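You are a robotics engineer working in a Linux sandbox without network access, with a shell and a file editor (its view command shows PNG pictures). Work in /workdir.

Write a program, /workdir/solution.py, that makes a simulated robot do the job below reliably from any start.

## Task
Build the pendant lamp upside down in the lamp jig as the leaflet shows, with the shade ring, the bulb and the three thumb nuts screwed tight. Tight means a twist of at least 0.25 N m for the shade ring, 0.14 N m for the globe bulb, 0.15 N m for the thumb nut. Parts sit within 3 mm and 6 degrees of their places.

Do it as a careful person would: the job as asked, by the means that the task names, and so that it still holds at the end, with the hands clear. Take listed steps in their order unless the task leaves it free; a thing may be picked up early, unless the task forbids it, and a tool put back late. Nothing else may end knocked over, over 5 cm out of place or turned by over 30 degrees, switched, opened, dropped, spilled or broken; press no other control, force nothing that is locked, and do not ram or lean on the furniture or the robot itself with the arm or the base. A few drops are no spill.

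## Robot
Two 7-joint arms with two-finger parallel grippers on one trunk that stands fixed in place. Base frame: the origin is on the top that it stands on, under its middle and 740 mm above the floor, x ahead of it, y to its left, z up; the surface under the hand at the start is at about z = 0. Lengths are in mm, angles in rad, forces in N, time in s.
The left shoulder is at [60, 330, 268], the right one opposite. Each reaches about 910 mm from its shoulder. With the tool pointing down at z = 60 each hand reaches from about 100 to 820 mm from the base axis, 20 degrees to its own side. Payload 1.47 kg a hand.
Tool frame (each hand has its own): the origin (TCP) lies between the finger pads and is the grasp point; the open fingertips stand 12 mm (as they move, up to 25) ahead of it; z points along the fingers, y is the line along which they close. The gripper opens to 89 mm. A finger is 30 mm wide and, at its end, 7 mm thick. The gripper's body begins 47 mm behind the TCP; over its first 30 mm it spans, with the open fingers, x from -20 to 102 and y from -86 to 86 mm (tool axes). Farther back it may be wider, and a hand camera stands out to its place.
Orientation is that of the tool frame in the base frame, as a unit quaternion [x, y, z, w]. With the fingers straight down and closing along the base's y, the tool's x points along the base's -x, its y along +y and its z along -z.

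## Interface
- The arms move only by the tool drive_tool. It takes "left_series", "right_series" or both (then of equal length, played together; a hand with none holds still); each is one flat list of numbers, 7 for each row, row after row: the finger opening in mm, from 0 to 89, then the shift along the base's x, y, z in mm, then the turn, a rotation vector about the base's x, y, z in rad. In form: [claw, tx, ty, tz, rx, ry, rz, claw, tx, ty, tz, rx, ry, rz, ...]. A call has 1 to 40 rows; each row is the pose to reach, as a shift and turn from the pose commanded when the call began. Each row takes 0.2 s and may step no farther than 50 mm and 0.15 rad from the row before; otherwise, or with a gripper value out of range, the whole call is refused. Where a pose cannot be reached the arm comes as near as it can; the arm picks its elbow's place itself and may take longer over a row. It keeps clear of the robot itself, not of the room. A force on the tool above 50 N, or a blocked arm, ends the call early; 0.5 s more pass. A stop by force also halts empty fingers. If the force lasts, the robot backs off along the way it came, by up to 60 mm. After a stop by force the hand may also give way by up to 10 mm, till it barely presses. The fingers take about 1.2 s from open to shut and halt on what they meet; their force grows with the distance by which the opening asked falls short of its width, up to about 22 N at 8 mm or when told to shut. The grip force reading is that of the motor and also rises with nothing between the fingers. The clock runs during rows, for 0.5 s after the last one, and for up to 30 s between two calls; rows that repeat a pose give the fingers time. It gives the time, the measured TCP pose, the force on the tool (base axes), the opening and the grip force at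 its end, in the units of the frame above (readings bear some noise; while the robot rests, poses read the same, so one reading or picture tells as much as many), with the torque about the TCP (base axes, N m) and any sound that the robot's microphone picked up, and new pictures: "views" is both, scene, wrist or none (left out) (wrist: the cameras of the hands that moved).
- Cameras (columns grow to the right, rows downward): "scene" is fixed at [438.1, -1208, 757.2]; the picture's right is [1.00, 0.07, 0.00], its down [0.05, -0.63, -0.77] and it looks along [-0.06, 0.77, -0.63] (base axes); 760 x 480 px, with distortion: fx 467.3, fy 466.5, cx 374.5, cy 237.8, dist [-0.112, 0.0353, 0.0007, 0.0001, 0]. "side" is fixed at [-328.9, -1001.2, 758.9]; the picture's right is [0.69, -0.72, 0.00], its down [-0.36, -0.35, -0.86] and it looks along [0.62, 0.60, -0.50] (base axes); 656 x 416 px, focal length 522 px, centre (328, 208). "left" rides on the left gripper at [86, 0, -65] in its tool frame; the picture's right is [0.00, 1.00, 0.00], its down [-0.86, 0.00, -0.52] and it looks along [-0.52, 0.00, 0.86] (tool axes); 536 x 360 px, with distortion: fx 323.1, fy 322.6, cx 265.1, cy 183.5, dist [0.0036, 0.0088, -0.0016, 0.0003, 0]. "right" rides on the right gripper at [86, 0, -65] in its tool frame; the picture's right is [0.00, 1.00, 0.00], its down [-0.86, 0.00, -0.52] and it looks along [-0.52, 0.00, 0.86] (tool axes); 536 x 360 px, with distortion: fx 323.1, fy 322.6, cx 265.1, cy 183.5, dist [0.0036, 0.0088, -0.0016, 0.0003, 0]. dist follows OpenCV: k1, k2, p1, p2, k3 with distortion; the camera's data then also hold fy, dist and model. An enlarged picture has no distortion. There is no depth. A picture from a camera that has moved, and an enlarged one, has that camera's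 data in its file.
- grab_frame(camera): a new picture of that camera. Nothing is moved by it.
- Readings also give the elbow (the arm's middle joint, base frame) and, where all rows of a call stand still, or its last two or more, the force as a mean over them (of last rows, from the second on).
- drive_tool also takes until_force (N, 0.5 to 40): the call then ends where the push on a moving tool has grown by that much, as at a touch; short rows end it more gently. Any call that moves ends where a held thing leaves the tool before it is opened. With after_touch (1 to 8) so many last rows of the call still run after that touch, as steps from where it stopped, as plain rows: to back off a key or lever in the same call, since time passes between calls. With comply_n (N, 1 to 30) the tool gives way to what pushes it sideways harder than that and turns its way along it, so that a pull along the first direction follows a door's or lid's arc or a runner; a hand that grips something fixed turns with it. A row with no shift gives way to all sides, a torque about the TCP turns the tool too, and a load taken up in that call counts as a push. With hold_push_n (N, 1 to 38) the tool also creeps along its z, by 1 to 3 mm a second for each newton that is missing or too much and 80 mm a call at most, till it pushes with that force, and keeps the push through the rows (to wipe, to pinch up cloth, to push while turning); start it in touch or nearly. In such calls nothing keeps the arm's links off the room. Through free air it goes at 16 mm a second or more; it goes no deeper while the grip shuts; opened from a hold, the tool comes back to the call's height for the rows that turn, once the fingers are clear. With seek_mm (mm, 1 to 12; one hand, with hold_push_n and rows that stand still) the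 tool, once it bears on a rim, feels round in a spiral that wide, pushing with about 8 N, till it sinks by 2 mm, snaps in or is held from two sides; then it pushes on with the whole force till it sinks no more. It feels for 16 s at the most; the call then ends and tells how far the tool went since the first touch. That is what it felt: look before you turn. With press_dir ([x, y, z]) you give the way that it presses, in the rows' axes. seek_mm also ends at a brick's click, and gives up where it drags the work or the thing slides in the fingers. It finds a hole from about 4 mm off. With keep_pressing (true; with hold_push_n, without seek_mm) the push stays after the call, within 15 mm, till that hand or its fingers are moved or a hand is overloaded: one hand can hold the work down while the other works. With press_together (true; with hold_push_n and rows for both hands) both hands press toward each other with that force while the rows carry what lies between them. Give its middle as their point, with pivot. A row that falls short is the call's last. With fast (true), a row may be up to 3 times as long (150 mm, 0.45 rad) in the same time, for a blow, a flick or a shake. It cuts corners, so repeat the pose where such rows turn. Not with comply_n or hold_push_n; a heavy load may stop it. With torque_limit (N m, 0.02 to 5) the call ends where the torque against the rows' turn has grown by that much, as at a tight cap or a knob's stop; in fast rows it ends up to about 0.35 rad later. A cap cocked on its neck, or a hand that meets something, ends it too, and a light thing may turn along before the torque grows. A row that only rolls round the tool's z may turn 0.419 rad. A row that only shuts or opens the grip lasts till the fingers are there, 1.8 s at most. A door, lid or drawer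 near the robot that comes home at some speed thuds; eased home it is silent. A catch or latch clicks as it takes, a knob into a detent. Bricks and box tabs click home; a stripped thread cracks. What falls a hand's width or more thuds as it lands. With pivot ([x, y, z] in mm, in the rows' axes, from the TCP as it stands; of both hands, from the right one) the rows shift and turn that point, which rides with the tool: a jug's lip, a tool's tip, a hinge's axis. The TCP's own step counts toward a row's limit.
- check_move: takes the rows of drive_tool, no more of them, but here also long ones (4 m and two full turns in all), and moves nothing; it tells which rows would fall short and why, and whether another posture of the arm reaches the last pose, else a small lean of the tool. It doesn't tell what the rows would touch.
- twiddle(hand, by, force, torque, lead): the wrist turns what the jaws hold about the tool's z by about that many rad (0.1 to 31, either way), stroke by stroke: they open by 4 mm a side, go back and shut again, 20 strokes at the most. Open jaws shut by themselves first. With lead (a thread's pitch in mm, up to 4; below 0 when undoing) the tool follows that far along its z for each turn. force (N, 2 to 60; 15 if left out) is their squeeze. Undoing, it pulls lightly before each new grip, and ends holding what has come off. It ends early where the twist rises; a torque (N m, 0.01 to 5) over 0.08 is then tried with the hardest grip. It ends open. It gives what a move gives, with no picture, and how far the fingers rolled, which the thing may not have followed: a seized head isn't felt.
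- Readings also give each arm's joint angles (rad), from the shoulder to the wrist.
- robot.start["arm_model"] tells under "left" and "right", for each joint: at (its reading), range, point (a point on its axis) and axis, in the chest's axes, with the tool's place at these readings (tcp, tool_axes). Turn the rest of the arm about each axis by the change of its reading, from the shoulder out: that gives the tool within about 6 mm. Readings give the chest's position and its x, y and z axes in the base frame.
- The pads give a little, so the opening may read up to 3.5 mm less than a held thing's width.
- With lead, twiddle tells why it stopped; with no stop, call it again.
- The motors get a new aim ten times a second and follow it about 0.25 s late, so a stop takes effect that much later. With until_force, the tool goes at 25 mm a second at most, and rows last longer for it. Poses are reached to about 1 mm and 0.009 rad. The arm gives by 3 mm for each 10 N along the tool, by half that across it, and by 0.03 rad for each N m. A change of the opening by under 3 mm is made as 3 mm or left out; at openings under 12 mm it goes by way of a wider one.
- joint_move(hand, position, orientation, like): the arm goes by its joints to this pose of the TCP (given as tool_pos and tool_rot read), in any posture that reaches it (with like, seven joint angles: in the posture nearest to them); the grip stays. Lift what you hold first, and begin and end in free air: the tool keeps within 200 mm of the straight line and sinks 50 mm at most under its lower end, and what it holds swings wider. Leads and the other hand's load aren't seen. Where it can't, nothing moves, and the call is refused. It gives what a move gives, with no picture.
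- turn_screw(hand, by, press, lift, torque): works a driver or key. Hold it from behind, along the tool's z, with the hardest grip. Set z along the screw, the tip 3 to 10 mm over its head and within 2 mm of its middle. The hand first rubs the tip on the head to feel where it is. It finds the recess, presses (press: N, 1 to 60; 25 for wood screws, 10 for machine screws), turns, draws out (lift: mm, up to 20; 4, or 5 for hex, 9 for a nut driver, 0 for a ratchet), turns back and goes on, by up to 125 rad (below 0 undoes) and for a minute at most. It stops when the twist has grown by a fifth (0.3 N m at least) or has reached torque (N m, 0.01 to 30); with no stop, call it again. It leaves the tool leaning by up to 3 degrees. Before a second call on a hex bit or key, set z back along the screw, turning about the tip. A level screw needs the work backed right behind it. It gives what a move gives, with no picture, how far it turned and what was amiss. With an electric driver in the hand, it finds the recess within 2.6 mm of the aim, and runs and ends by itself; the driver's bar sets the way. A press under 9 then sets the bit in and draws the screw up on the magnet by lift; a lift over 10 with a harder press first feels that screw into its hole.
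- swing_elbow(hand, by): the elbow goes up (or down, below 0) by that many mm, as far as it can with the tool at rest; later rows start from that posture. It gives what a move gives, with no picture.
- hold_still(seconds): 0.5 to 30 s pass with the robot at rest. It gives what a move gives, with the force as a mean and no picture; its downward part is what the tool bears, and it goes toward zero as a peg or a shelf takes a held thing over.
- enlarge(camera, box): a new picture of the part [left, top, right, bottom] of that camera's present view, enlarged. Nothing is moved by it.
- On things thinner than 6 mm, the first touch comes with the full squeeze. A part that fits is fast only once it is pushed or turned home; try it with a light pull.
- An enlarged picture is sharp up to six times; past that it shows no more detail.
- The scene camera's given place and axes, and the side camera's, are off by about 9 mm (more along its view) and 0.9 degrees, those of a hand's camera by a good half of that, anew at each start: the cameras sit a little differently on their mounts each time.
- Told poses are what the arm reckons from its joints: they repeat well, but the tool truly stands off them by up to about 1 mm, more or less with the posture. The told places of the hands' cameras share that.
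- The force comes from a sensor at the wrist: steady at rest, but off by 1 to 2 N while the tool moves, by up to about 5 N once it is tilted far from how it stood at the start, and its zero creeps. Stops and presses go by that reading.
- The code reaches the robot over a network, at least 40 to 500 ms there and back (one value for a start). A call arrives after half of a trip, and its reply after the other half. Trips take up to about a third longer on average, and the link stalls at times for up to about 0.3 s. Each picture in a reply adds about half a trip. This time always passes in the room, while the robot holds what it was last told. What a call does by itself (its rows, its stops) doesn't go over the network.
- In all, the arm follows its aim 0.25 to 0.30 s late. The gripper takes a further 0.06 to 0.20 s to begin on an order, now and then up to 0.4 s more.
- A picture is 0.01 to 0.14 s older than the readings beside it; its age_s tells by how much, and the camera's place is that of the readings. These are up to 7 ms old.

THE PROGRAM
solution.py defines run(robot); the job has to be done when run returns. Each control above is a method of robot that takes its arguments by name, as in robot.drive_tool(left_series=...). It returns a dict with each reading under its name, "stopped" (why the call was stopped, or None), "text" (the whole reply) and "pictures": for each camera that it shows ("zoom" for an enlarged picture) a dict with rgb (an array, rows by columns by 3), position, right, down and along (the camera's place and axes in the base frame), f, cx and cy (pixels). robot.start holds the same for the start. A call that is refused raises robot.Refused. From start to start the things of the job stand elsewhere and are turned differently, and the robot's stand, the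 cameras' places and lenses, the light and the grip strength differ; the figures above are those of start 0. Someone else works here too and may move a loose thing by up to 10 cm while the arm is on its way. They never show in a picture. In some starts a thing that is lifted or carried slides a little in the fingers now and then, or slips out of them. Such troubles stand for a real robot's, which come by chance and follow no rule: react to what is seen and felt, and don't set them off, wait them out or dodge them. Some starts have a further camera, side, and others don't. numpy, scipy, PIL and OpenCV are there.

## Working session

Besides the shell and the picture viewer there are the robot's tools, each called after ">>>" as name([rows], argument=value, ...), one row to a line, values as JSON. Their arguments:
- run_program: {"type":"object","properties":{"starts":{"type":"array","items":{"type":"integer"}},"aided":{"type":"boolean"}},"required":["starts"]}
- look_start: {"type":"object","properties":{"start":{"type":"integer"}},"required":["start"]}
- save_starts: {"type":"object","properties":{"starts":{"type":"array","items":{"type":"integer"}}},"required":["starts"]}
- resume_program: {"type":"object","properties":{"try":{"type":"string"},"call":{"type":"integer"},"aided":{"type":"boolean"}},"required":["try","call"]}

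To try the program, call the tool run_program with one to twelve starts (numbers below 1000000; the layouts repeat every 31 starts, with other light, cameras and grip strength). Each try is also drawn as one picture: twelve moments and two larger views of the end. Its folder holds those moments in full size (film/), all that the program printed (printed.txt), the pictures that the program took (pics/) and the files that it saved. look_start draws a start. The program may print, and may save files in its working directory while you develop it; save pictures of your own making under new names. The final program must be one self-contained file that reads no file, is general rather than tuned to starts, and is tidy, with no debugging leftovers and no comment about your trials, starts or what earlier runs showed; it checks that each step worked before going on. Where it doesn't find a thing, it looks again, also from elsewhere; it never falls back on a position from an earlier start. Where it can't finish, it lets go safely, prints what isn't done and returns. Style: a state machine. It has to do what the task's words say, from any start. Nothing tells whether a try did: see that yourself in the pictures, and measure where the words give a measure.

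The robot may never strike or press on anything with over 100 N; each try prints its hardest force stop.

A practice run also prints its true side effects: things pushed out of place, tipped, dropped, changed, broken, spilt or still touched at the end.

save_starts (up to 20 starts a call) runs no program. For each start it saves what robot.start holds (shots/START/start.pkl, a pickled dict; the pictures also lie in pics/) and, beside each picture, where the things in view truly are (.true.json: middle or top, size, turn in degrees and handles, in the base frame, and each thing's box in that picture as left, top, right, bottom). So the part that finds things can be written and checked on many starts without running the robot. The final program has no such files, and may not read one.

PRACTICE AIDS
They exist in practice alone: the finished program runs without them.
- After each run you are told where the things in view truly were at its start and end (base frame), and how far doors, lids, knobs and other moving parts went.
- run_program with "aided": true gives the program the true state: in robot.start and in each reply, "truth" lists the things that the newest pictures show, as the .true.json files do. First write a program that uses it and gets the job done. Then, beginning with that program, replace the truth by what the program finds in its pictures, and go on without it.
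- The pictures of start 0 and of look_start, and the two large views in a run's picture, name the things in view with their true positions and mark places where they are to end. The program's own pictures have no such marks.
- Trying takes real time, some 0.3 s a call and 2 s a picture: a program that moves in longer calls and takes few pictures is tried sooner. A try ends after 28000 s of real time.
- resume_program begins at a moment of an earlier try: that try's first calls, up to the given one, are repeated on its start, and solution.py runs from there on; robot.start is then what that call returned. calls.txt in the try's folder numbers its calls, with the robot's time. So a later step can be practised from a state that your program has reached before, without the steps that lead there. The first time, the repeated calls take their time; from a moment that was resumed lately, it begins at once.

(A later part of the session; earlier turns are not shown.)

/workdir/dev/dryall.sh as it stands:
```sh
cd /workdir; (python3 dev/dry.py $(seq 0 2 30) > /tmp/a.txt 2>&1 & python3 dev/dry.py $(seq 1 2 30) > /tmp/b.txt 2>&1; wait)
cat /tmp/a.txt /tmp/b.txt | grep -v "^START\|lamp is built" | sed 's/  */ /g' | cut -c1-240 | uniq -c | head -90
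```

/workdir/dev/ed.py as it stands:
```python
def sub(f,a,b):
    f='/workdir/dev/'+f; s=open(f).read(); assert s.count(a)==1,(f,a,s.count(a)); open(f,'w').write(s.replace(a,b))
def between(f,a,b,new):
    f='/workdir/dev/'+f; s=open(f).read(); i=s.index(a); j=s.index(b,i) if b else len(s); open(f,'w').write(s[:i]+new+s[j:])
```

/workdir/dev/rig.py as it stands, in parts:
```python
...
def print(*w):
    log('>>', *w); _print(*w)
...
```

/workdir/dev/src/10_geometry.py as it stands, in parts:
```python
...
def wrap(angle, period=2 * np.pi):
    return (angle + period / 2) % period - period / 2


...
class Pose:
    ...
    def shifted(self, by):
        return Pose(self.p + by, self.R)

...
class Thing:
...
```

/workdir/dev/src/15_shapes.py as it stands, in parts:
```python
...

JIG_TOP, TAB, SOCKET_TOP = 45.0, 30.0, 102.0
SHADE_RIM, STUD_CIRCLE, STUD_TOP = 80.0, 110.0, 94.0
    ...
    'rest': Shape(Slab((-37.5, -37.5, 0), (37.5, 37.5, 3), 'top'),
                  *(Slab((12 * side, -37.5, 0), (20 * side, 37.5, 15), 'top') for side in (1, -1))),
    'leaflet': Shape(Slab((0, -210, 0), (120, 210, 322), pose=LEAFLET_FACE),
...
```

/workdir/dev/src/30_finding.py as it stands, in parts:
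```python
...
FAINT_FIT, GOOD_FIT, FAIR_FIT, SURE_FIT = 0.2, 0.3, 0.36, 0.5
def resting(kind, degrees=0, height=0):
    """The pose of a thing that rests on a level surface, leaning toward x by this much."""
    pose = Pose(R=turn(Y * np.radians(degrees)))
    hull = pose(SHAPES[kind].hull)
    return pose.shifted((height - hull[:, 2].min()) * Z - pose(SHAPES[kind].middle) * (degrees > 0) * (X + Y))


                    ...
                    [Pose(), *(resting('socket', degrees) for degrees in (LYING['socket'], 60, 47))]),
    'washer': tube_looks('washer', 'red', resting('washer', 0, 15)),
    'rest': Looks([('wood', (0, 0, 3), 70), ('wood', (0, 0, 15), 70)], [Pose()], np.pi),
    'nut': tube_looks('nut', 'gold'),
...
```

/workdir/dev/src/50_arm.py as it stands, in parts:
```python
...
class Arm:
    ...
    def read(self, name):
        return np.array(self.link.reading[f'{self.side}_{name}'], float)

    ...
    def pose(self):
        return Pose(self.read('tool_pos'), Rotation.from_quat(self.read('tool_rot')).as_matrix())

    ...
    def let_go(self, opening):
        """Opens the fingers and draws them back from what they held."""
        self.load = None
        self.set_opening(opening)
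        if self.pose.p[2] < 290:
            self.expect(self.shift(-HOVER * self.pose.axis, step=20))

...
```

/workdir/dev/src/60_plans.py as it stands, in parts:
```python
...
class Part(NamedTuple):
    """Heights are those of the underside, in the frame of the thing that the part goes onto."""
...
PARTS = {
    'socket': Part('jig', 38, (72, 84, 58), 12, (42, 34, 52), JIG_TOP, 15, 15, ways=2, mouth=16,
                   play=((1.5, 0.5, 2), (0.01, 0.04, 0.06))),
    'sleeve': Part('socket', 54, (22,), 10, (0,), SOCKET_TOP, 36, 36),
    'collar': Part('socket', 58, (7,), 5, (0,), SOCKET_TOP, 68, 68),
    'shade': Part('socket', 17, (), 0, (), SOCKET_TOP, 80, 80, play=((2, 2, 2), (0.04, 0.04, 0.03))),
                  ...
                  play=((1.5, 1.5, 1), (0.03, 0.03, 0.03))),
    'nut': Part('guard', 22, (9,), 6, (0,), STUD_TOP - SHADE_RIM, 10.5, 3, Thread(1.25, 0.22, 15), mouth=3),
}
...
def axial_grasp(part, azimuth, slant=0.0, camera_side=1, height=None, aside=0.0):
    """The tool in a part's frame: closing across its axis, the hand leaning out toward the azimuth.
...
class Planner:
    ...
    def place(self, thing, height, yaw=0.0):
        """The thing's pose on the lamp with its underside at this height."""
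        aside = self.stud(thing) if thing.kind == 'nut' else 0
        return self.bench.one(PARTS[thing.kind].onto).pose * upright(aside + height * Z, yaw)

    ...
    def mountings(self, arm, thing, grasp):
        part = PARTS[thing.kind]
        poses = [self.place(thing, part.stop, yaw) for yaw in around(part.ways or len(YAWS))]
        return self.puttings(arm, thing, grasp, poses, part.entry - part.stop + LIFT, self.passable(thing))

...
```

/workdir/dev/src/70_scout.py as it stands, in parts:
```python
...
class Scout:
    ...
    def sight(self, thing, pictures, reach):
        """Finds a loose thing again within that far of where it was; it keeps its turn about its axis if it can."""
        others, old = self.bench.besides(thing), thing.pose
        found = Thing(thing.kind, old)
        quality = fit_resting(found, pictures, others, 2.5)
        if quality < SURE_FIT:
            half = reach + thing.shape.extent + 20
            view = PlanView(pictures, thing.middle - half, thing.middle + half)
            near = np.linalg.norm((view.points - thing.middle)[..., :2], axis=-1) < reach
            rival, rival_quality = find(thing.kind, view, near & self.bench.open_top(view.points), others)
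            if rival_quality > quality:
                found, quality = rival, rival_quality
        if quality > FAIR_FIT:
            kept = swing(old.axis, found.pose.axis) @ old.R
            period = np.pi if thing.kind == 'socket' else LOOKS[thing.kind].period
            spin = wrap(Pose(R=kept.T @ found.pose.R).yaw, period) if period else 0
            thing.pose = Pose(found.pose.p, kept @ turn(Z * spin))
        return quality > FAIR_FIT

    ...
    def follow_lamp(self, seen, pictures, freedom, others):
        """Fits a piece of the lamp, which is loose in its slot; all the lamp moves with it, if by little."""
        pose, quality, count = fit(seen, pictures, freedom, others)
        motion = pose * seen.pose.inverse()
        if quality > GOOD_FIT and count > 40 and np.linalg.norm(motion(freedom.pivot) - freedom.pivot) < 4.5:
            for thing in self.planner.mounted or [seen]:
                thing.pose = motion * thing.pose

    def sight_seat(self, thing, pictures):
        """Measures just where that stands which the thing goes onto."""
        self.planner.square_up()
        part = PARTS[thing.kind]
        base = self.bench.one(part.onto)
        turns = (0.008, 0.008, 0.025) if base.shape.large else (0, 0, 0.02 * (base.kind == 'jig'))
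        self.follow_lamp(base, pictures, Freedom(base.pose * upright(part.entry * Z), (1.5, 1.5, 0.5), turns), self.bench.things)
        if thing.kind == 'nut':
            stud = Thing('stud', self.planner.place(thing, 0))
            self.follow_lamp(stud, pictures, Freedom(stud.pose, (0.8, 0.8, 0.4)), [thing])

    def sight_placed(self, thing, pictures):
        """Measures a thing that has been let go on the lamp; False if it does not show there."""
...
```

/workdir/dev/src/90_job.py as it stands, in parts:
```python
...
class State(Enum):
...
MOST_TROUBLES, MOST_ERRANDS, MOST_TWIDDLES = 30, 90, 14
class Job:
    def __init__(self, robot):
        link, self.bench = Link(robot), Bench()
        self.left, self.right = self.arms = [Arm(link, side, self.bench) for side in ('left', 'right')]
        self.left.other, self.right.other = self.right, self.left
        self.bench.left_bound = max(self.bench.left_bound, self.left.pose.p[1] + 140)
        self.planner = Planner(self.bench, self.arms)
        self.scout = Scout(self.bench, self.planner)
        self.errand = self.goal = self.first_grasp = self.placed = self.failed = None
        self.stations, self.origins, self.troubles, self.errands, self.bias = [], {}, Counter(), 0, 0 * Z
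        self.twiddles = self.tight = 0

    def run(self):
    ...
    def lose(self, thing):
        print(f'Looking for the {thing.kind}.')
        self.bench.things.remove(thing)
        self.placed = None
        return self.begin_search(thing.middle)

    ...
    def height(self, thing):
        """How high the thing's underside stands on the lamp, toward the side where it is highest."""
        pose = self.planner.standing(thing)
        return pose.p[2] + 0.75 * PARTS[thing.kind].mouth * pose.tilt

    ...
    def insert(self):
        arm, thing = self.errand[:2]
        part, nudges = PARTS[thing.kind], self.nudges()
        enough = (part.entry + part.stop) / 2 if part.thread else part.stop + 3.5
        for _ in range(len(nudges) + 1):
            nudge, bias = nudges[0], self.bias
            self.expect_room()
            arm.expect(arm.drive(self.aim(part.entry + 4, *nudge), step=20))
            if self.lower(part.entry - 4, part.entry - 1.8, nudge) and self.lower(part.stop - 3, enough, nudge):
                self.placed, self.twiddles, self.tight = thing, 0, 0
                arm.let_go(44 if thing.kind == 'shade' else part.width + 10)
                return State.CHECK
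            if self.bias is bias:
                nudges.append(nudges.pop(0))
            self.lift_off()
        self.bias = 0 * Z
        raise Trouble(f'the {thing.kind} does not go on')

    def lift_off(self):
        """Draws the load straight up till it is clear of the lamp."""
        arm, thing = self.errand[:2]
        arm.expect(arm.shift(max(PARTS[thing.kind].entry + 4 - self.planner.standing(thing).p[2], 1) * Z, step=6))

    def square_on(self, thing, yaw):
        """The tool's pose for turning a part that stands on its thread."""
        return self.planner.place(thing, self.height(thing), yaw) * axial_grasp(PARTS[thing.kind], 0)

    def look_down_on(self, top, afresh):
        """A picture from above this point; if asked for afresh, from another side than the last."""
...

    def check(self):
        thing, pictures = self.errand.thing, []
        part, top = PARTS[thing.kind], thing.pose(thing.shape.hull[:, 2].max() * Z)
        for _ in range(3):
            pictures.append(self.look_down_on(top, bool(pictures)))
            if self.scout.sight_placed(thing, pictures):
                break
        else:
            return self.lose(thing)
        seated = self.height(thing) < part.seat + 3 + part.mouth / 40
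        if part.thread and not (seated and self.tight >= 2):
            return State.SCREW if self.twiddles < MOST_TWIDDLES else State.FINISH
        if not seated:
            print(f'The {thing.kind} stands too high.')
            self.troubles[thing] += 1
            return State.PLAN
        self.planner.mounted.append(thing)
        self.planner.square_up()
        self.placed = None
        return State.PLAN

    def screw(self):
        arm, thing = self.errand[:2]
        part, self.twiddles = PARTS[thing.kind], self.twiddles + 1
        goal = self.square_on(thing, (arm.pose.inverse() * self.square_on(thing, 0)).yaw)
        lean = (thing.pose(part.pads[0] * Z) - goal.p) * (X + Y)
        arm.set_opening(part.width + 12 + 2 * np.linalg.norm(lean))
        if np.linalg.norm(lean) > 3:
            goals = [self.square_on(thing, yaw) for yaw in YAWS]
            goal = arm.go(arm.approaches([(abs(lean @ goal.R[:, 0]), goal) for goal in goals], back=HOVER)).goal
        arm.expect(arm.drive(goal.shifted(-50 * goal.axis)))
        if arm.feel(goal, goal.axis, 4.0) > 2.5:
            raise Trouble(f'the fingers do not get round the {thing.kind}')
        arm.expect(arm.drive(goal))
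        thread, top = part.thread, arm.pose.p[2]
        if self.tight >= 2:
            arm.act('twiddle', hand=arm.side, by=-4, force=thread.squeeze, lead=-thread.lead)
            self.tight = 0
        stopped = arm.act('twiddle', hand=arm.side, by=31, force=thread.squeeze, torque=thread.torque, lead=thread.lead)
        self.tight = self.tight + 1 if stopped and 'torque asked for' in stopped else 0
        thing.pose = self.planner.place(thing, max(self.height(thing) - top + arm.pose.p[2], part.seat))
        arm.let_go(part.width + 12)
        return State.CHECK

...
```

View /workdir/pics/m.png

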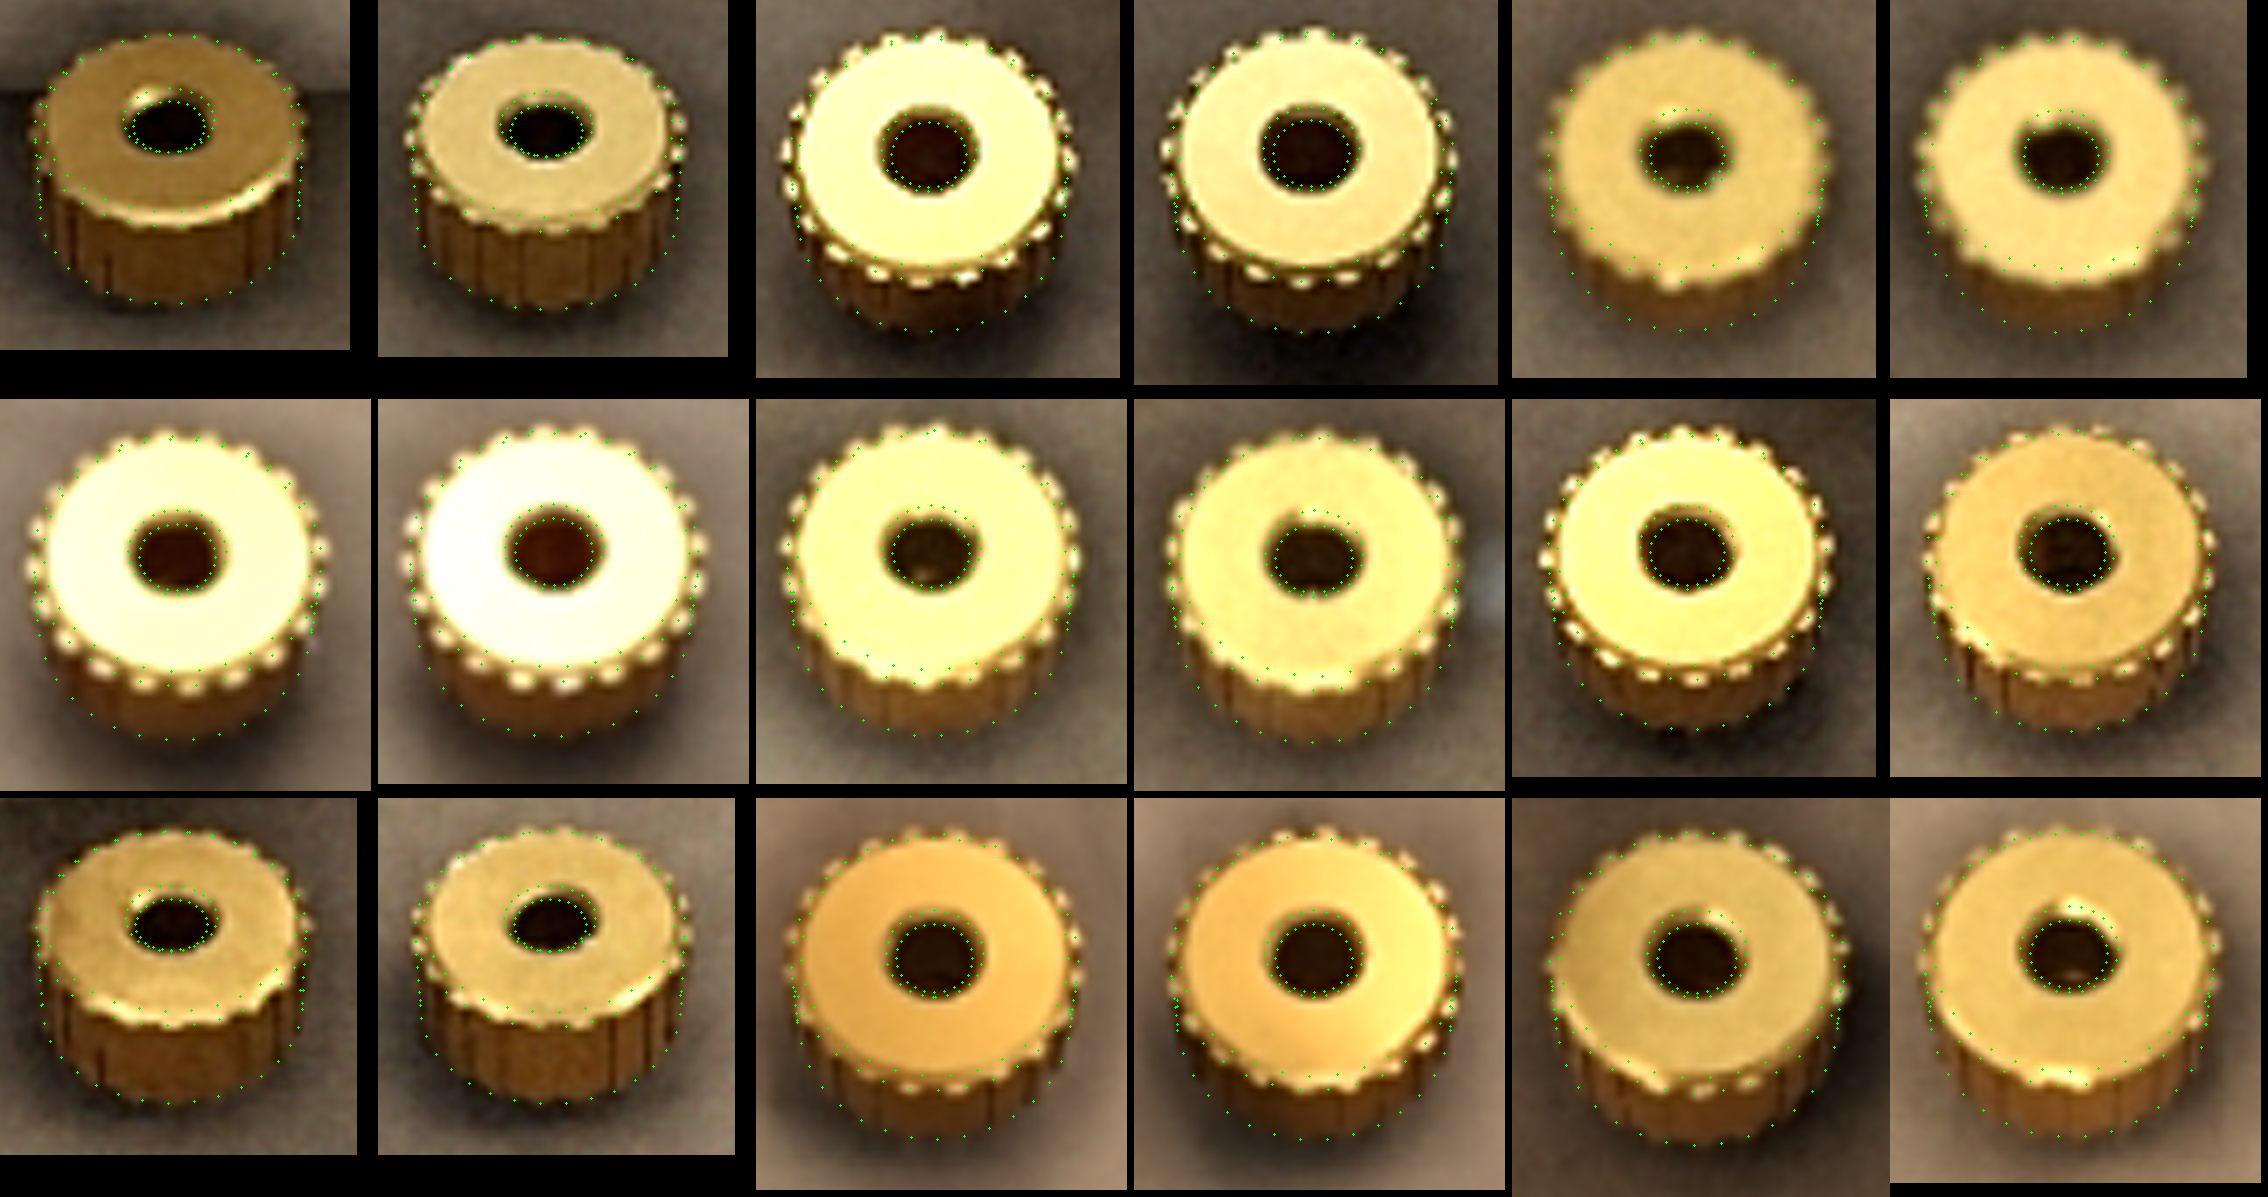

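```bash
cd /workdir/dev && cat > /tmp/ed8.py <<'EOF'
exec(open('/workdir/dev/ed.py').read())
sub('src/60_plans.py',"Part('guard', 22, (9,), 6,","Part('guard', 22, (9,), 5,")
f='src/70_scout.py'
sub(f,"""        if quality > GOOD_FIT and count > 40 and np.linalg.norm(motion(freedom.pivot) - freedom.pivot) < 4.5:
""","""        little = np.linalg.norm(motion(freedom.pivot) - freedom.pivot) < (10 if seen.shape.large else 4.5)
        if quality > GOOD_FIT and count > 40 and little:
""")
sub(f,"turns = (0.008, 0.008, 0.025)","turns = (0.012, 0.012, 0.025)")
sub(f,"""        found = Thing(thing.kind, old)
""","""        found = Thing(thing.kind, old.shifted(-Z * wrap(old(thing.shape.hull)[:, 2].min(), REST_TOP)))
""")
sub('src/15_shapes.py',"JIG_TOP, TAB, SOCKET_TOP = 45.0, 30.0, 102.0","JIG_TOP, REST_TOP, TAB, SOCKET_TOP = 45.0, 15.0, 30.0, 102.0")
sub('src/15_shapes.py',"(20 * side, 37.5, 15)","(20 * side, 37.5, REST_TOP)")
sub('src/30_finding.py',"resting('washer', 0, 15)","resting('washer', 0, REST_TOP)")
sub('src/30_finding.py',"('wood', (0, 0, 15), 70)","('wood', (0, 0, REST_TOP), 70)")
f='src/90_job.py'
sub(f,"        self.twiddles = self.tight = 0\n","        self.twiddles = self.tight = self.sunk = 0\n")
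sub(f,"""                self.placed, self.twiddles, self.tight = thing, 0, 0
                arm.let_go(44""","""                self.note_placed(thing)
                arm.let_go(44""")
sub(f,"""            self.placed, self.twiddles, self.tight = thing, 0, 0
            thing.pose""","""            self.note_placed(thing)
            thing.pose""")
sub(f,"""    def lift_off(self):""",'''    def note_placed(self, thing):
        self.placed = thing
        self.twiddles = self.tight = self.sunk = 0

    def lift_off(self):''')
sub(f,"return self.planner.place(thing, self.height(thing), yaw) * axial_grasp(PARTS[thing.kind], 0)","""part = PARTS[thing.kind]
        return self.planner.place(thing, np.clip(self.height(thing), part.seat, part.entry), yaw) * axial_grasp(part, 0)""")
between(f,"    def check(self)","        self.planner.mounted.append(thing)",'''    def is_seated(self, thing):
        """Whether it is seen at its height, or has been felt to run down its whole thread."""
        part = PARTS[thing.kind]
        run_down = part.thread and self.sunk > 0.8 * (part.stop - part.seat)
        return self.height(thing) < part.seat + 3 + part.mouth / 40 + 4 * bool(run_down)

    def check(self):
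        thing, pictures = self.errand.thing, []
        top, loose = thing.pose(thing.shape.hull[:, 2].max() * Z), PARTS[thing.kind].thread and self.tight < 2
        for _ in range(3):
            pictures.append(self.look_down_on(top, bool(pictures)))
            shows = self.scout.sight_placed(thing, pictures)
            if shows and (loose or self.is_seated(thing)):
                break
        if not shows:
            return self.lose(thing)
        if PARTS[thing.kind].thread and (loose or not self.is_seated(thing)):
            return State.SCREW if self.twiddles < MOST_TWIDDLES else State.FINISH
        if not self.is_seated(thing):
            print(f'The {thing.kind} stands too high.')
            self.troubles[thing] += 1
            return State.PLAN
''')
sub(f,"""        thing.pose = self.planner.place(thing, max(self.height(thing) - top + arm.pose.p[2], part.seat))
""","""        self.sunk += top - arm.pose.p[2]
        thing.pose = self.planner.place(thing, max(self.height(thing) - top + arm.pose.p[2], part.seat))
""")
EOF
python3 /tmp/ed8.py; cd ..; python3 /tmp/d3.py | grep -v "fit nut"; dev/mk.sh final; python3 dev/dry.py 1; dev/mk.sh var.py; timeout 500 python3 dev/smoke.py 2>&1 | tail -3
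```

```text
   fit guard 0.6 266 [ 406.9  -125.    175.88] 2.0 -120.8
   fit stud 0.43 75 [ 350.49 -218.26  178.73] 2.0 -120.8
298 tool [ 350.93 -220.2   225.67] nut [ 350.83 -220.6   198.18] stud [ 350.5  -217.77  192.73]
   fit guard 0.56 426 [ 406.77 -124.86  176.04] 2.0 -120.7
   fit stud 0.56 38 [ 351.06 -218.91  179.33] 2.0 -120.7
301 tool [ 351.29 -220.31  214.58] nut [ 351.3  -220.34  187.57] stud [ 350.67 -218.9   193.45]
   fit guard 0.59 445 [ 407.78 -125.72  175.62] 1.4 -121.5
   fit stud 0.63 38 [ 350.2  -219.49  177.97] 1.4 -121.5
True [0.82 1.97 8.11] [ 351.47 -220.99  185.85]
   fit guard 0.55 273 [ 407.4  -127.37  175.62] 0.3 -121.3
   fit stud 0.5 70 [ 350.13 -220.72  175.98] 0.3 -121.3
298 tool [ 350.93 -220.2   225.67] nut [ 350.83 -220.6   198.18] stud [ 350.14 -220.64  189.98]
   fit guard 0.55 420 [ 406.85 -125.07  175.65] 2.2 -120.8
   fit stud 0.55 37 [ 351.02 -218.84  179.39] 2.2 -120.8
301 tool [ 351.29 -220.31  214.58] nut [ 351.3  -220.34  187.57] stud [ 350.61 -218.96  193.48]
   fit guard 0.59 442 [ 407.79 -125.71  175.61] 1.4 -121.5
   fit stud 0.67 36 [ 350.09 -219.65  178.12] 1.4 -121.5
True [0.83 2.   8.12] [ 351.56 -221.03  185.86]
   fit guard 0.55 270 [ 407.14 -127.09  176.26] 0.1 -121.1
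   fit stud 0.48 68 [ 350.14 -220.74  176.08] 0.1 -121.1
298 tool [ 350.93 -220.2   225.67] nut [ 350.83 -220.6   198.18] stud [ 350.12 -220.72  190.08]
   fit guard 0.54 428 [ 406.85 -125.67  175.97] 1.5 -120.6
   fit stud 0.57 39 [ 350.97 -219.29  178.32] 1.5 -120.6
301 tool [ 351.29 -220.31  214.58] nut [ 351.3  -220.34  187.57] stud [ 350.84 -219.95  192.41]
   fit guard 0.6 443 [ 407.74 -125.75  175.65] 1.4 -121.5
   fit stud 0.62 44 [ 350.11 -219.67  178.14] 1.4 -121.5
True [0.47 1.84 7.4 ] [ 351.42 -220.85  185.57]
START 1
NOROUTE left shade [450. 211. 109.]->[431. -33. 241.] q0 [ 0.59  0.04  0.02  2.49 -1.04  0.9  -2.4 ] q1 [ 0.54  0.04 -0.02  2.11  0.9   0.99 -0.26] tops [409, 412, 415, 406] [[84.0, 84.0], [45.0, 45.0]]
The lamp is built.
1 errands 17 sim 864 cpu 30 via [1] barred [0, 0]
GRIP: the fingers have missed the socket
enough
```

```bash
cd /workdir; tail -3 solution.py; (nohup bash dev/dryall.sh > /tmp/dryall.txt 2>&1 &) 
```

```text
        import traceback; log(traceback.format_exc()); raise
    finally: pickle.dump(REC, open('rec.pkl', 'wb'))
MOST_TROUBLES = 8; MOST_ERRANDS = 40
```

>>> run_program(starts=[1,3,6,7,11,12,14,16,23,24,25,30], aided=true)

```text
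start 1: the program ran to its end; ended at 964 s after 563 calls; force stops 0; side effects: none; picture: runs/034_start1/film.png
truly, at the start (base frame, mm): lamp socket middle [502.0, -183.0, 51.0], turned -158.0 degrees; neck sleeve middle [327.0, -411.0, 16.0], turned 162.0 degrees; brass collar middle [502.0, -27.0, 6.0], turned 9.0 degrees; dome shade middle [512.0, 290.0, 47.0], turned -158.0 degrees; heat washer middle [382.0, 32.0, 17.0], turned -110.0 degrees; wire guard middle [409.0, -668.0, 34.0], turned -149.0 degrees; shade ring middle [247.0, -192.0, 7.0], turned 172.0 degrees; globe bulb middle [466.0, -468.0, 20.0], turned -167.0 degrees; thumb nut middle [302.0, -75.0, 8.0], turned 166.0 degrees; thumb nut middle [150.0, 46.0, 8.0], turned 26.0 degrees; thumb nut middle [231.0, -323.0, 8.0], turned -87.0 degrees; washer rest middle [382.0, 32.0, 8.0], turned -110.0 degrees; lamp leaflet middle [674.0, -150.0, 133.0], turned -90.0 degrees; socket block middle [485.0, -310.0, 19.0], turned -90.0 degrees
truly, at the end (base frame, mm): lamp socket middle [405.0, -130.0, 66.0], turned -90.0 degrees; neck sleeve middle [405.0, -130.0, 67.0], turned -179.0 degrees; brass collar middle [405.0, -130.0, 89.0], turned 9.0 degrees; dome shade middle [403.0, -129.0, 142.0], turned 152.0 degrees; heat washer middle [405.0, -130.0, 100.0], turned -94.0 degrees; wire guard middle [409.0, -668.0, 34.0], turned -149.0 degrees; shade ring middle [405.0, -130.0, 109.0], turned -170.0 degrees; globe bulb middle [545.0, -489.0, 20.0], turned -1.0 degrees; thumb nut middle [201.0, -49.0, 8.0], turned -172.0 degrees; thumb nut middle [150.0, 46.0, 8.0], turned 26.0 degrees; thumb nut middle [231.0, -323.0, 8.0], turned -87.0 degrees
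ALIGN: the socket does not show in the grip
Looking for the socket.
INSERT: the sleeve does not go on
ALIGN: stopped in row 4 (left hand): the held thing left the tool; the commanded pose is now the measured one
Looking for the shade.
ALIGN: the right hand finds no way
ALIGN: the right hand finds no way
ALIGN: the right hand finds no way
ALIGN: the right hand finds no way
ALIGN: the right hand finds no way
Not done: bulb, guard, nut, nut, nut.

start 3: the program ran to its end; ended at 1523 s after 551 calls; force stops 0; side effects: none; picture: runs/034_start3/film.png
truly, at the start (base frame, mm): lamp socket middle [346.0, -406.0, 51.0], turned -2.0 degrees; neck sleeve middle [465.0, 3.0, 16.0], turned 21.0 degrees; brass collar middle [223.0, -62.0, 6.0], turned -178.0 degrees; dome shade middle [557.0, 316.0, 47.0], turned 140.0 degrees; heat washer middle [329.0, 38.0, 17.0], turned -87.0 degrees; wire guard middle [561.0, -603.0, 34.0], turned -94.0 degrees; shade ring middle [478.0, -99.0, 7.0], turned -64.0 degrees; globe bulb middle [354.0, -219.0, 20.0], turned -21.0 degrees; thumb nut middle [468.0, -179.0, 8.0], turned 81.0 degrees; thumb nut middle [375.0, -334.0, 8.0], turned -17.0 degrees; thumb nut middle [276.0, -122.0, 8.0], turned 36.0 degrees; socket block middle [485.0, -310.0, 19.0], turned -90.0 degrees; washer rest middle [329.0, 38.0, 8.0], turned -87.0 degrees; lamp leaflet middle [674.0, -150.0, 133.0], turned -90.0 degrees
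truly, at the end (base frame, mm): lamp socket middle [405.0, -129.0, 66.0], turned 88.0 degrees; neck sleeve middle [405.0, -129.0, 67.0], turned 4.0 degrees; brass collar middle [405.0, -130.0, 89.0], turned -166.0 degrees; dome shade middle [405.0, -128.0, 142.0], turned -153.0 degrees; heat washer middle [406.0, -129.0, 100.0], turned -120.0 degrees; wire guard middle [410.0, -120.0, 209.0], turned -33.0 degrees; shade ring middle [405.0, -129.0, 109.0], turned -79.0 degrees; globe bulb middle [405.0, -129.0, 137.0], turned -168.0 degrees; thumb nut middle [465.0, -36.0, 186.0], turned -1.0 degrees; thumb nut middle [295.0, -122.0, 186.0], turned 63.0 degrees; thumb nut middle [455.0, -226.0, 186.0], turned 57.0 degrees
The lamp is built.

start 6: the program ran to its end; ended at 1726 s after 625 calls; force stops 0; side effects: none; picture: runs/034_start6/film.png
truly, at the start (base frame, mm): lamp socket middle [478.0, -181.0, 51.0], turned 91.0 degrees; neck sleeve middle [312.0, -390.0, 16.0], turned 44.0 degrees; brass collar middle [180.0, 36.0, 6.0], turned 94.0 degrees; dome shade middle [505.0, 274.0, 47.0], turned 161.0 degrees; heat washer middle [407.0, -4.0, 17.0], turned -74.0 degrees; wire guard middle [542.0, -558.0, 34.0], turned -106.0 degrees; shade ring middle [509.0, -30.0, 7.0], turned 15.0 degrees; globe bulb middle [321.0, -276.0, 20.0], turned 28.0 degrees; thumb nut middle [414.0, -375.0, 8.0], turned -22.0 degrees; thumb nut middle [225.0, -120.0, 8.0], turned 60.0 degrees; thumb nut middle [323.0, -140.0, 8.0], turned -26.0 degrees; socket block middle [485.0, -310.0, 19.0], turned -90.0 degrees; washer rest middle [407.0, -4.0, 8.0], turned -74.0 degrees; lamp leaflet middle [663.0, -177.0, 133.0], turned -89.0 degrees
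truly, at the end (base frame, mm): lamp socket middle [405.0, -129.0, 66.0], turned 89.0 degrees; neck sleeve middle [405.0, -129.0, 67.0], turned 119.0 degrees; brass collar middle [404.0, -129.0, 89.0], turned 48.0 degrees; dome shade middle [405.0, -130.0, 142.0], turned -91.0 degrees; heat washer middle [405.0, -130.0, 100.0], turned -76.0 degrees; wire guard middle [415.0, -129.0, 209.0], turned -91.0 degrees; shade ring middle [405.0, -129.0, 109.0], turned 111.0 degrees; globe bulb middle [405.0, -129.0, 137.0], turned -177.0 degrees; thumb nut middle [347.0, -224.0, 186.0], turned -15.0 degrees; thumb nut middle [515.0, -132.0, 186.0], turned 98.0 degrees; thumb nut middle [352.0, -33.0, 186.0], turned -36.0 degrees
GRIP: the fingers have missed the collar
The lamp is built.

start 7: the program ran to its end; ended at 1596 s after 576 calls; force stops 0; side effects: none; picture: runs/034_start7/film.png
truly, at the start (base frame, mm): lamp socket middle [353.0, -376.0, 51.0], turned 1.0 degrees; neck sleeve middle [211.0, 26.0, 16.0], turned -131.0 degrees; brass collar middle [200.0, -150.0, 6.0], turned -50.0 degrees; dome shade middle [502.0, 248.0, 47.0], turned -93.0 degrees; heat washer middle [359.0, 15.0, 17.0], turned -70.0 degrees; wire guard middle [506.0, -532.0, 34.0], turned 96.0 degrees; shade ring middle [477.0, -119.0, 7.0], turned -71.0 degrees; globe bulb middle [334.0, -200.0, 20.0], turned 0.0 degrees; thumb nut middle [121.0, -181.0, 8.0], turned 180.0 degrees; thumb nut middle [536.0, -24.0, 8.0], turned 7.0 degrees; thumb nut middle [390.0, -267.0, 8.0], turned 70.0 degrees; washer rest middle [359.0, 15.0, 8.0], turned -70.0 degrees; socket block middle [485.0, -310.0, 19.0], turned -90.0 degrees; lamp leaflet middle [679.0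, -145.0, 133.0], turned -89.0 degrees
truly, at the end (base frame, mm): lamp socket middle [405.0, -129.0, 66.0], turned 89.0 degrees; neck sleeve middle [405.0, -129.0, 67.0], turned -118.0 degrees; brass collar middle [405.0, -130.0, 89.0], turned -36.0 degrees; dome shade middle [406.0, -129.0, 142.0], turned -47.0 degrees; heat washer middle [405.0, -128.0, 100.0], turned -86.0 degrees; wire guard middle [409.0, -139.0, 209.0], turned -167.0 degrees; shade ring middle [405.0, -129.0, 109.0], turned -10.0 degrees; globe bulb middle [405.0, -129.0, 137.0], turned 74.0 degrees; thumb nut middle [430.0, -236.0, 186.0], turned -124.0 degrees; thumb nut middle [486.0, -54.0, 186.0], turned -142.0 degrees; thumb nut middle [301.0, -97.0, 186.0], turned -173.0 degrees
The lamp is built.

start 11: the program ran to its end; ended at 1430 s after 535 calls; force stops 0; side effects: none; picture: runs/034_start11/film.png
truly, at the start (base frame, mm): lamp socket middle [337.0, -321.0, 51.0], turned 135.0 degrees; neck sleeve middle [123.0, -114.0, 16.0], turned -146.0 degrees; brass collar middle [226.0, 44.0, 6.0], turned -18.0 degrees; dome shade middle [374.0, 273.0, 47.0], turned 143.0 degrees; heat washer middle [403.0, 5.0, 17.0], turned -121.0 degrees; wire guard middle [279.0, -560.0, 34.0], turned -122.0 degrees; shade ring middle [515.0, -81.0, 7.0], turned -111.0 degrees; globe bulb middle [283.0, -209.0, 20.0], turned -82.0 degrees; thumb nut middle [402.0, -300.0, 8.0], turned 86.0 degrees; thumb nut middle [143.0, -7.0, 8.0], turned 66.0 degrees; thumb nut middle [192.0, -116.0, 8.0], turned 107.0 degrees; washer rest middle [403.0, 5.0, 8.0], turned -121.0 degrees; socket block middle [485.0, -310.0, 19.0], turned -90.0 degrees; lamp leaflet middle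 [680.0, -160.0, 133.0], turned -91.0 degrees
truly, at the end (base frame, mm): lamp socket middle [405.0, -130.0, 66.0], turned 87.0 degrees; neck sleeve middle [405.0, -130.0, 67.0], turned -117.0 degrees; brass collar middle [405.0, -131.0, 89.0], turned -19.0 degrees; dome shade middle [405.0, -130.0, 142.0], turned 28.0 degrees; heat washer middle [405.0, -131.0, 100.0], turned -137.0 degrees; wire guard middle [416.0, -131.0, 209.0], turned -92.0 degrees; shade ring middle [405.0, -130.0, 109.0], turned -138.0 degrees; globe bulb middle [405.0, -130.0, 137.0], turned 162.0 degrees; thumb nut middle [354.0, -33.0, 186.0], turned -179.0 degrees; thumb nut middle [347.0, -223.0, 186.0], turned 61.0 degrees; thumb nut middle [515.0, -134.0, 186.0], turned 163.0 degrees
GRIP: the fingers have missed the nut
The lamp is built.

start 12: the program ran to its end; ended at 807 s after 417 calls; force stops 0; side effects: none; picture: runs/034_start12/film.png
truly, at the start (base frame, mm): lamp socket middle [257.0, -343.0, 51.0], turned -154.0 degrees; neck sleeve middle [180.0, -88.0, 16.0], turned 162.0 degrees; brass collar middle [279.0, -138.0, 6.0], turned -99.0 degrees; dome shade middle [457.0, 285.0, 47.0], turned -135.0 degrees; heat washer middle [377.0, 26.0, 17.0], turned -102.0 degrees; wire guard middle [510.0, -548.0, 34.0], turned -12.0 degrees; shade ring middle [482.0, -185.0, 7.0], turned 174.0 degrees; globe bulb middle [284.0, -236.0, 20.0], turned 90.0 degrees; thumb nut middle [241.0, 20.0, 8.0], turned 131.0 degrees; thumb nut middle [340.0, -368.0, 8.0], turned 82.0 degrees; thumb nut middle [327.0, -495.0, 8.0], turned -5.0 degrees; washer rest middle [377.0, 26.0, 8.0], turned -102.0 degrees; lamp leaflet middle [659.0, -133.0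, 133.0], turned -95.0 degrees; socket block middle [485.0, -310.0, 19.0], turned -90.0 degrees
truly, at the end (base frame, mm): lamp socket middle [405.0, -130.0, 66.0], turned -90.0 degrees; neck sleeve middle [405.0, -130.0, 67.0], turned -168.0 degrees; brass collar middle [405.0, -129.0, 89.0], turned -84.0 degrees; dome shade middle [407.0, -129.0, 142.0], turned 29.0 degrees; wire guard middle [510.0, -548.0, 34.0], turned -12.0 degrees; shade ring middle [405.0, -130.0, 109.0], turned 160.0 degrees; globe bulb middle [283.0, -307.0, 20.0], turned 45.0 degrees; thumb nut middle [241.0, 20.0, 8.0], turned 131.0 degrees; thumb nut middle [360.0, -369.0, 8.0], turned 82.0 degrees; thumb nut middle [327.0, -495.0, 8.0], turned -5.0 degrees
Not done: bulb, guard, nut, nut, nut.

start 14: the program ran to its end; ended at 1642 s after 550 calls; force stops 0; side effects: none; picture: runs/034_start14/film.png
truly, at the start (base frame, mm): lamp socket middle [161.0, -237.0, 51.0], turned 139.0 degrees; neck sleeve middle [209.0, 83.0, 16.0], turned -51.0 degrees; brass collar middle [291.0, -204.0, 6.0], turned -137.0 degrees; dome shade middle [555.0, 272.0, 47.0], turned 98.0 degrees; heat washer middle [297.0, -58.0, 17.0], turned -110.0 degrees; wire guard middle [439.0, -622.0, 34.0], turned 99.0 degrees; shade ring middle [497.0, -88.0, 7.0], turned 152.0 degrees; globe bulb middle [325.0, -287.0, 20.0], turned 87.0 degrees; thumb nut middle [410.0, -443.0, 8.0], turned 141.0 degrees; thumb nut middle [497.0, 44.0, 8.0], turned 119.0 degrees; thumb nut middle [535.0, -196.0, 8.0], turned -170.0 degrees; washer rest middle [297.0, -58.0, 8.0], turned -110.0 degrees; socket block middle [485.0, -310.0, 19.0], turned -90.0 degrees; lamp leaflet middle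 [680.0, -177.0, 133.0], turned -90.0 degrees
truly, at the end (base frame, mm): lamp socket middle [406.0, -130.0, 66.0], turned -91.0 degrees; neck sleeve middle [406.0, -129.0, 67.0], turned -88.0 degrees; brass collar middle [406.0, -129.0, 89.0], turned -128.0 degrees; dome shade middle [405.0, -130.0, 142.0], turned 24.0 degrees; heat washer middle [405.0, -130.0, 100.0], turned -41.0 degrees; wire guard middle [399.0, -138.0, 209.0], turned 144.0 degrees; shade ring middle [406.0, -130.0, 109.0], turned 132.0 degrees; globe bulb middle [406.0, -130.0, 137.0], turned -167.0 degrees; thumb nut middle [361.0, -29.0, 186.0], turned -178.0 degrees; thumb nut middle [340.0, -219.0, 186.0], turned 56.0 degrees; thumb nut middle [514.0, -142.0, 186.0], turned -106.0 degrees
The lamp is built.

start 16: the program ran to its end; ended at 1655 s after 614 calls; force stops 0; side effects: none; picture: runs/034_start16/film.png
truly, at the start (base frame, mm): lamp socket middle [199.0, -172.0, 51.0], turned 98.0 degrees; neck sleeve middle [208.0, 156.0, 16.0], turned 66.0 degrees; brass collar middle [387.0, -125.0, 6.0], turned 0.0 degrees; dome shade middle [436.0, 282.0, 47.0], turned 153.0 degrees; heat washer middle [232.0, 41.0, 17.0], turned -116.0 degrees; wire guard middle [353.0, -568.0, 34.0], turned 149.0 degrees; shade ring middle [393.0, 16.0, 7.0], turned -137.0 degrees; globe bulb middle [299.0, -331.0, 20.0], turned 0.0 degrees; thumb nut middle [239.0, -69.0, 8.0], turned -120.0 degrees; thumb nut middle [280.0, -261.0, 8.0], turned 156.0 degrees; thumb nut middle [383.0, -191.0, 8.0], turned -51.0 degrees; lamp leaflet middle [563.0, -178.0, 133.0], turned -88.0 degrees; socket block middle [385.0, -310.0, 19.0], turned -90.0 degrees; washer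 rest middle [232.0, 41.0, 8.0], turned -116.0 degrees
truly, at the end (base frame, mm): lamp socket middle [305.0, -129.0, 66.0], turned 90.0 degrees; brass collar middle [306.0, -129.0, 89.0], turned 17.0 degrees; dome shade middle [305.0, -130.0, 142.0], turned -118.0 degrees; heat washer middle [306.0, -129.0, 100.0], turned -144.0 degrees; wire guard middle [315.0, -134.0, 209.0], turned -118.0 degrees; shade ring middle [305.0, -129.0, 109.0], turned -151.0 degrees; globe bulb middle [305.0, -129.0, 137.0], turned -56.0 degrees; thumb nut middle [402.0, -181.0, 186.0], turned 102.0 degrees; thumb nut middle [300.0, -20.0, 186.0], turned -149.0 degrees; thumb nut middle [212.0, -189.0, 186.0], turned 156.0 degrees
The lamp is built.

start 23: the program ran to its end; ended at 1531 s after 572 calls; force stops 0; side effects: none; picture: runs/034_start23/film.png
truly, at the start (base frame, mm): lamp socket middle [515.0, 76.0, 51.0], turned -139.0 degrees; neck sleeve middle [334.0, -267.0, 16.0], turned 157.0 degrees; brass collar middle [228.0, -37.0, 6.0], turned -104.0 degrees; dome shade middle [415.0, 313.0, 47.0], turned 41.0 degrees; heat washer middle [338.0, 10.0, 17.0], turned -88.0 degrees; wire guard middle [213.0, -505.0, 34.0], turned 6.0 degrees; shade ring middle [499.0, -59.0, 7.0], turned 159.0 degrees; globe bulb middle [467.0, -185.0, 20.0], turned 125.0 degrees; thumb nut middle [260.0, -249.0, 8.0], turned -80.0 degrees; thumb nut middle [171.0, -124.0, 8.0], turned -16.0 degrees; thumb nut middle [173.0, -196.0, 8.0], turned 43.0 degrees; socket block middle [485.0, -310.0, 19.0], turned -90.0 degrees; washer rest middle [338.0, 10.0, 8.0], turned -88.0 degrees; lamp leaflet middle [667.0, -188.0, 133.0], turned -92.0 degrees
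truly, at the end (base frame, mm): lamp socket middle [405.0, -130.0, 66.0], turned -92.0 degrees; neck sleeve middle [406.0, -129.0, 67.0], turned 172.0 degrees; brass collar middle [406.0, -129.0, 89.0], turned -89.0 degrees; dome shade middle [406.0, -129.0, 142.0], turned 134.0 degrees; heat washer middle [406.0, -130.0, 100.0], turned -89.0 degrees; wire guard middle [404.0, -119.0, 209.0], turned 14.0 degrees; shade ring middle [405.0, -130.0, 109.0], turned 137.0 degrees; globe bulb middle [405.0, -130.0, 137.0], turned 149.0 degrees; thumb nut middle [512.0, -160.0, 186.0], turned -103.0 degrees; thumb nut middle [327.0, -206.0, 186.0], turned 70.0 degrees; thumb nut middle [379.0, -23.0, 186.0], turned -13.0 degrees
The lamp is built.

start 24: the program ran to its end; ended at 1532 s after 505 calls; force stops 0; side effects: none; picture: runs/034_start24/film.png
truly, at the start (base frame, mm): lamp socket middle [191.0, -285.0, 51.0], turned -19.0 degrees; neck sleeve middle [302.0, -87.0, 16.0], turned -123.0 degrees; brass collar middle [324.0, -197.0, 6.0], turned -134.0 degrees; dome shade middle [529.0, 235.0, 47.0], turned -76.0 degrees; heat washer middle [317.0, 37.0, 17.0], turned -112.0 degrees; wire guard middle [488.0, -590.0, 34.0], turned -93.0 degrees; shade ring middle [491.0, 25.0, 7.0], turned 107.0 degrees; globe bulb middle [368.0, -350.0, 20.0], turned 58.0 degrees; thumb nut middle [406.0, -289.0, 8.0], turned -109.0 degrees; thumb nut middle [528.0, -446.0, 8.0], turned 168.0 degrees; thumb nut middle [504.0, -175.0, 8.0], turned -89.0 degrees; socket block middle [485.0, -310.0, 19.0], turned -90.0 degrees; lamp leaflet middle [663.0, -143.0, 133.0], turned -91.0 degrees; washer rest middle [317.0, 37.0, 8.0], turned -112.0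 degrees
truly, at the end (base frame, mm): lamp socket middle [405.0, -129.0, 66.0], turned -93.0 degrees; brass collar middle [405.0, -130.0, 89.0], turned -125.0 degrees; dome shade middle [404.0, -129.0, 142.0], turned -156.0 degrees; heat washer middle [405.0, -129.0, 100.0], turned -148.0 degrees; wire guard middle [410.0, -120.0, 209.0], turned -36.0 degrees; shade ring middle [405.0, -129.0, 109.0], turned 87.0 degrees; globe bulb middle [405.0, -129.0, 137.0], turned -169.0 degrees; thumb nut middle [295.0, -117.0, 186.0], turned -77.0 degrees; thumb nut middle [469.0, -40.0, 186.0], turned 134.0 degrees; thumb nut middle [449.0, -229.0, 186.0], turned -156.0 degrees
The lamp is built.

start 25: the program ran to its end; ended at 725 s after 539 calls; force stops 0; side effects: none; picture: runs/034_start25/film.png
truly, at the start (base frame, mm): lamp socket middle [421.0, -235.0, 24.0], turned -12.0 degrees; neck sleeve middle [322.0, -171.0, 16.0], turned -56.0 degrees; brass collar middle [154.0, -128.0, 6.0], turned -141.0 degrees; dome shade middle [493.0, 256.0, 47.0], turned -6.0 degrees; heat washer middle [467.0, 4.0, 17.0], turned -51.0 degrees; wire guard middle [536.0, -636.0, 34.0], turned -143.0 degrees; shade ring middle [213.0, 21.0, 7.0], turned -176.0 degrees; globe bulb middle [191.0, -229.0, 20.0], turned 159.0 degrees; thumb nut middle [380.0, -312.0, 8.0], turned -64.0 degrees; thumb nut middle [314.0, -419.0, 8.0], turned 4.0 degrees; thumb nut middle [483.0, -433.0, 8.0], turned -36.0 degrees; socket block middle [485.0, -310.0, 19.0], turned -90.0 degrees; washer rest middle [467.0, 4.0, 8.0], turned -51.0 degrees; lamp leaflet middle [652.0, -156.0, 133.0], turned -92.0 degrees
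truly, at the end (base frame, mm): lamp socket middle [405.0, -129.0, 66.0], turned -89.0 degrees; neck sleeve middle [405.0, -129.0, 67.0], turned -70.0 degrees; brass collar middle [360.0, 77.0, 6.0], turned -105.0 degrees; dome shade middle [493.0, 256.0, 47.0], turned -6.0 degrees; heat washer middle [467.0, 4.0, 17.0], turned -51.0 degrees; wire guard middle [536.0, -636.0, 34.0], turned -143.0 degrees; shade ring middle [213.0, 21.0, 7.0], turned -176.0 degrees; globe bulb middle [191.0, -229.0, 20.0], turned 159.0 degrees; thumb nut middle [380.0, -312.0, 8.0], turned -64.0 degrees; thumb nut middle [314.0, -419.0, 8.0], turned 4.0 degrees; thumb nut middle [483.0, -433.0, 8.0], turned -36.0 degrees
INSERT: the collar does not go on
INSERT: the collar does not go on
INSERT: the collar does not go on
INSERT: the collar does not go on
INSERT: the collar does not go on
INSERT: the collar does not go on
INSERT: the collar does not go on
INSERT: the collar does not go on
Not done: collar, shade, washer, ring, bulb, guard, nut, nut, nut.

start 30: the program ran to its end; ended at 1684 s after 587 calls; force stops 0; side effects: none; picture: runs/034_start30/film.png
truly, at the start (base frame, mm): lamp socket middle [381.0, -358.0, 23.0], turned 103.0 degrees; neck sleeve middle [205.0, -65.0, 16.0], turned -156.0 degrees; brass collar middle [162.0, 82.0, 6.0], turned -134.0 degrees; dome shade middle [530.0, 271.0, 47.0], turned -6.0 degrees; heat washer middle [305.0, 11.0, 17.0], turned -79.0 degrees; wire guard middle [350.0, -596.0, 34.0], turned -104.0 degrees; shade ring middle [253.0, -177.0, 7.0], turned 177.0 degrees; globe bulb middle [480.0, -162.0, 20.0], turned -134.0 degrees; thumb nut middle [357.0, -186.0, 8.0], turned 120.0 degrees;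 thumb nut middle [312.0, -408.0, 8.0], turned -31.0 degrees; thumb nut middle [365.0, -229.0, 8.0], turned -93.0 degrees; lamp leaflet middle [660.0, -130.0, 133.0], turned -90.0 degrees; washer rest middle [305.0, 11.0, 8.0], turned -79.0 degrees; socket block middle [495.0, -265.0, 19.0], turned -75.0 degrees
truly, at the end (base frame, mm): lamp socket middle [405.0, -130.0, 66.0], turned 87.0 degrees; neck sleeve middle [405.0, -130.0, 67.0], turned -137.0 degrees; brass collar middle [405.0, -130.0, 89.0], turned -176.0 degrees; dome shade middle [405.0, -130.0, 142.0], turned 48.0 degrees; heat washer middle [405.0, -129.0, 100.0], turned -107.0 degrees; wire guard middle [415.0, -127.0, 209.0], turned -72.0 degrees; shade ring middle [405.0, -130.0, 109.0], turned -135.0 degrees; globe bulb middle [405.0, -130.0, 137.0], turned 149.0 degrees; thumb nut middle [510.0, -96.0, 186.0], turned 157.0 degrees; thumb nut middle [382.0, -238.0, 186.0], turned 126.0 degrees; thumb nut middle [323.0, -56.0, 186.0], turned 40.0 degrees
The lamp is built.
```

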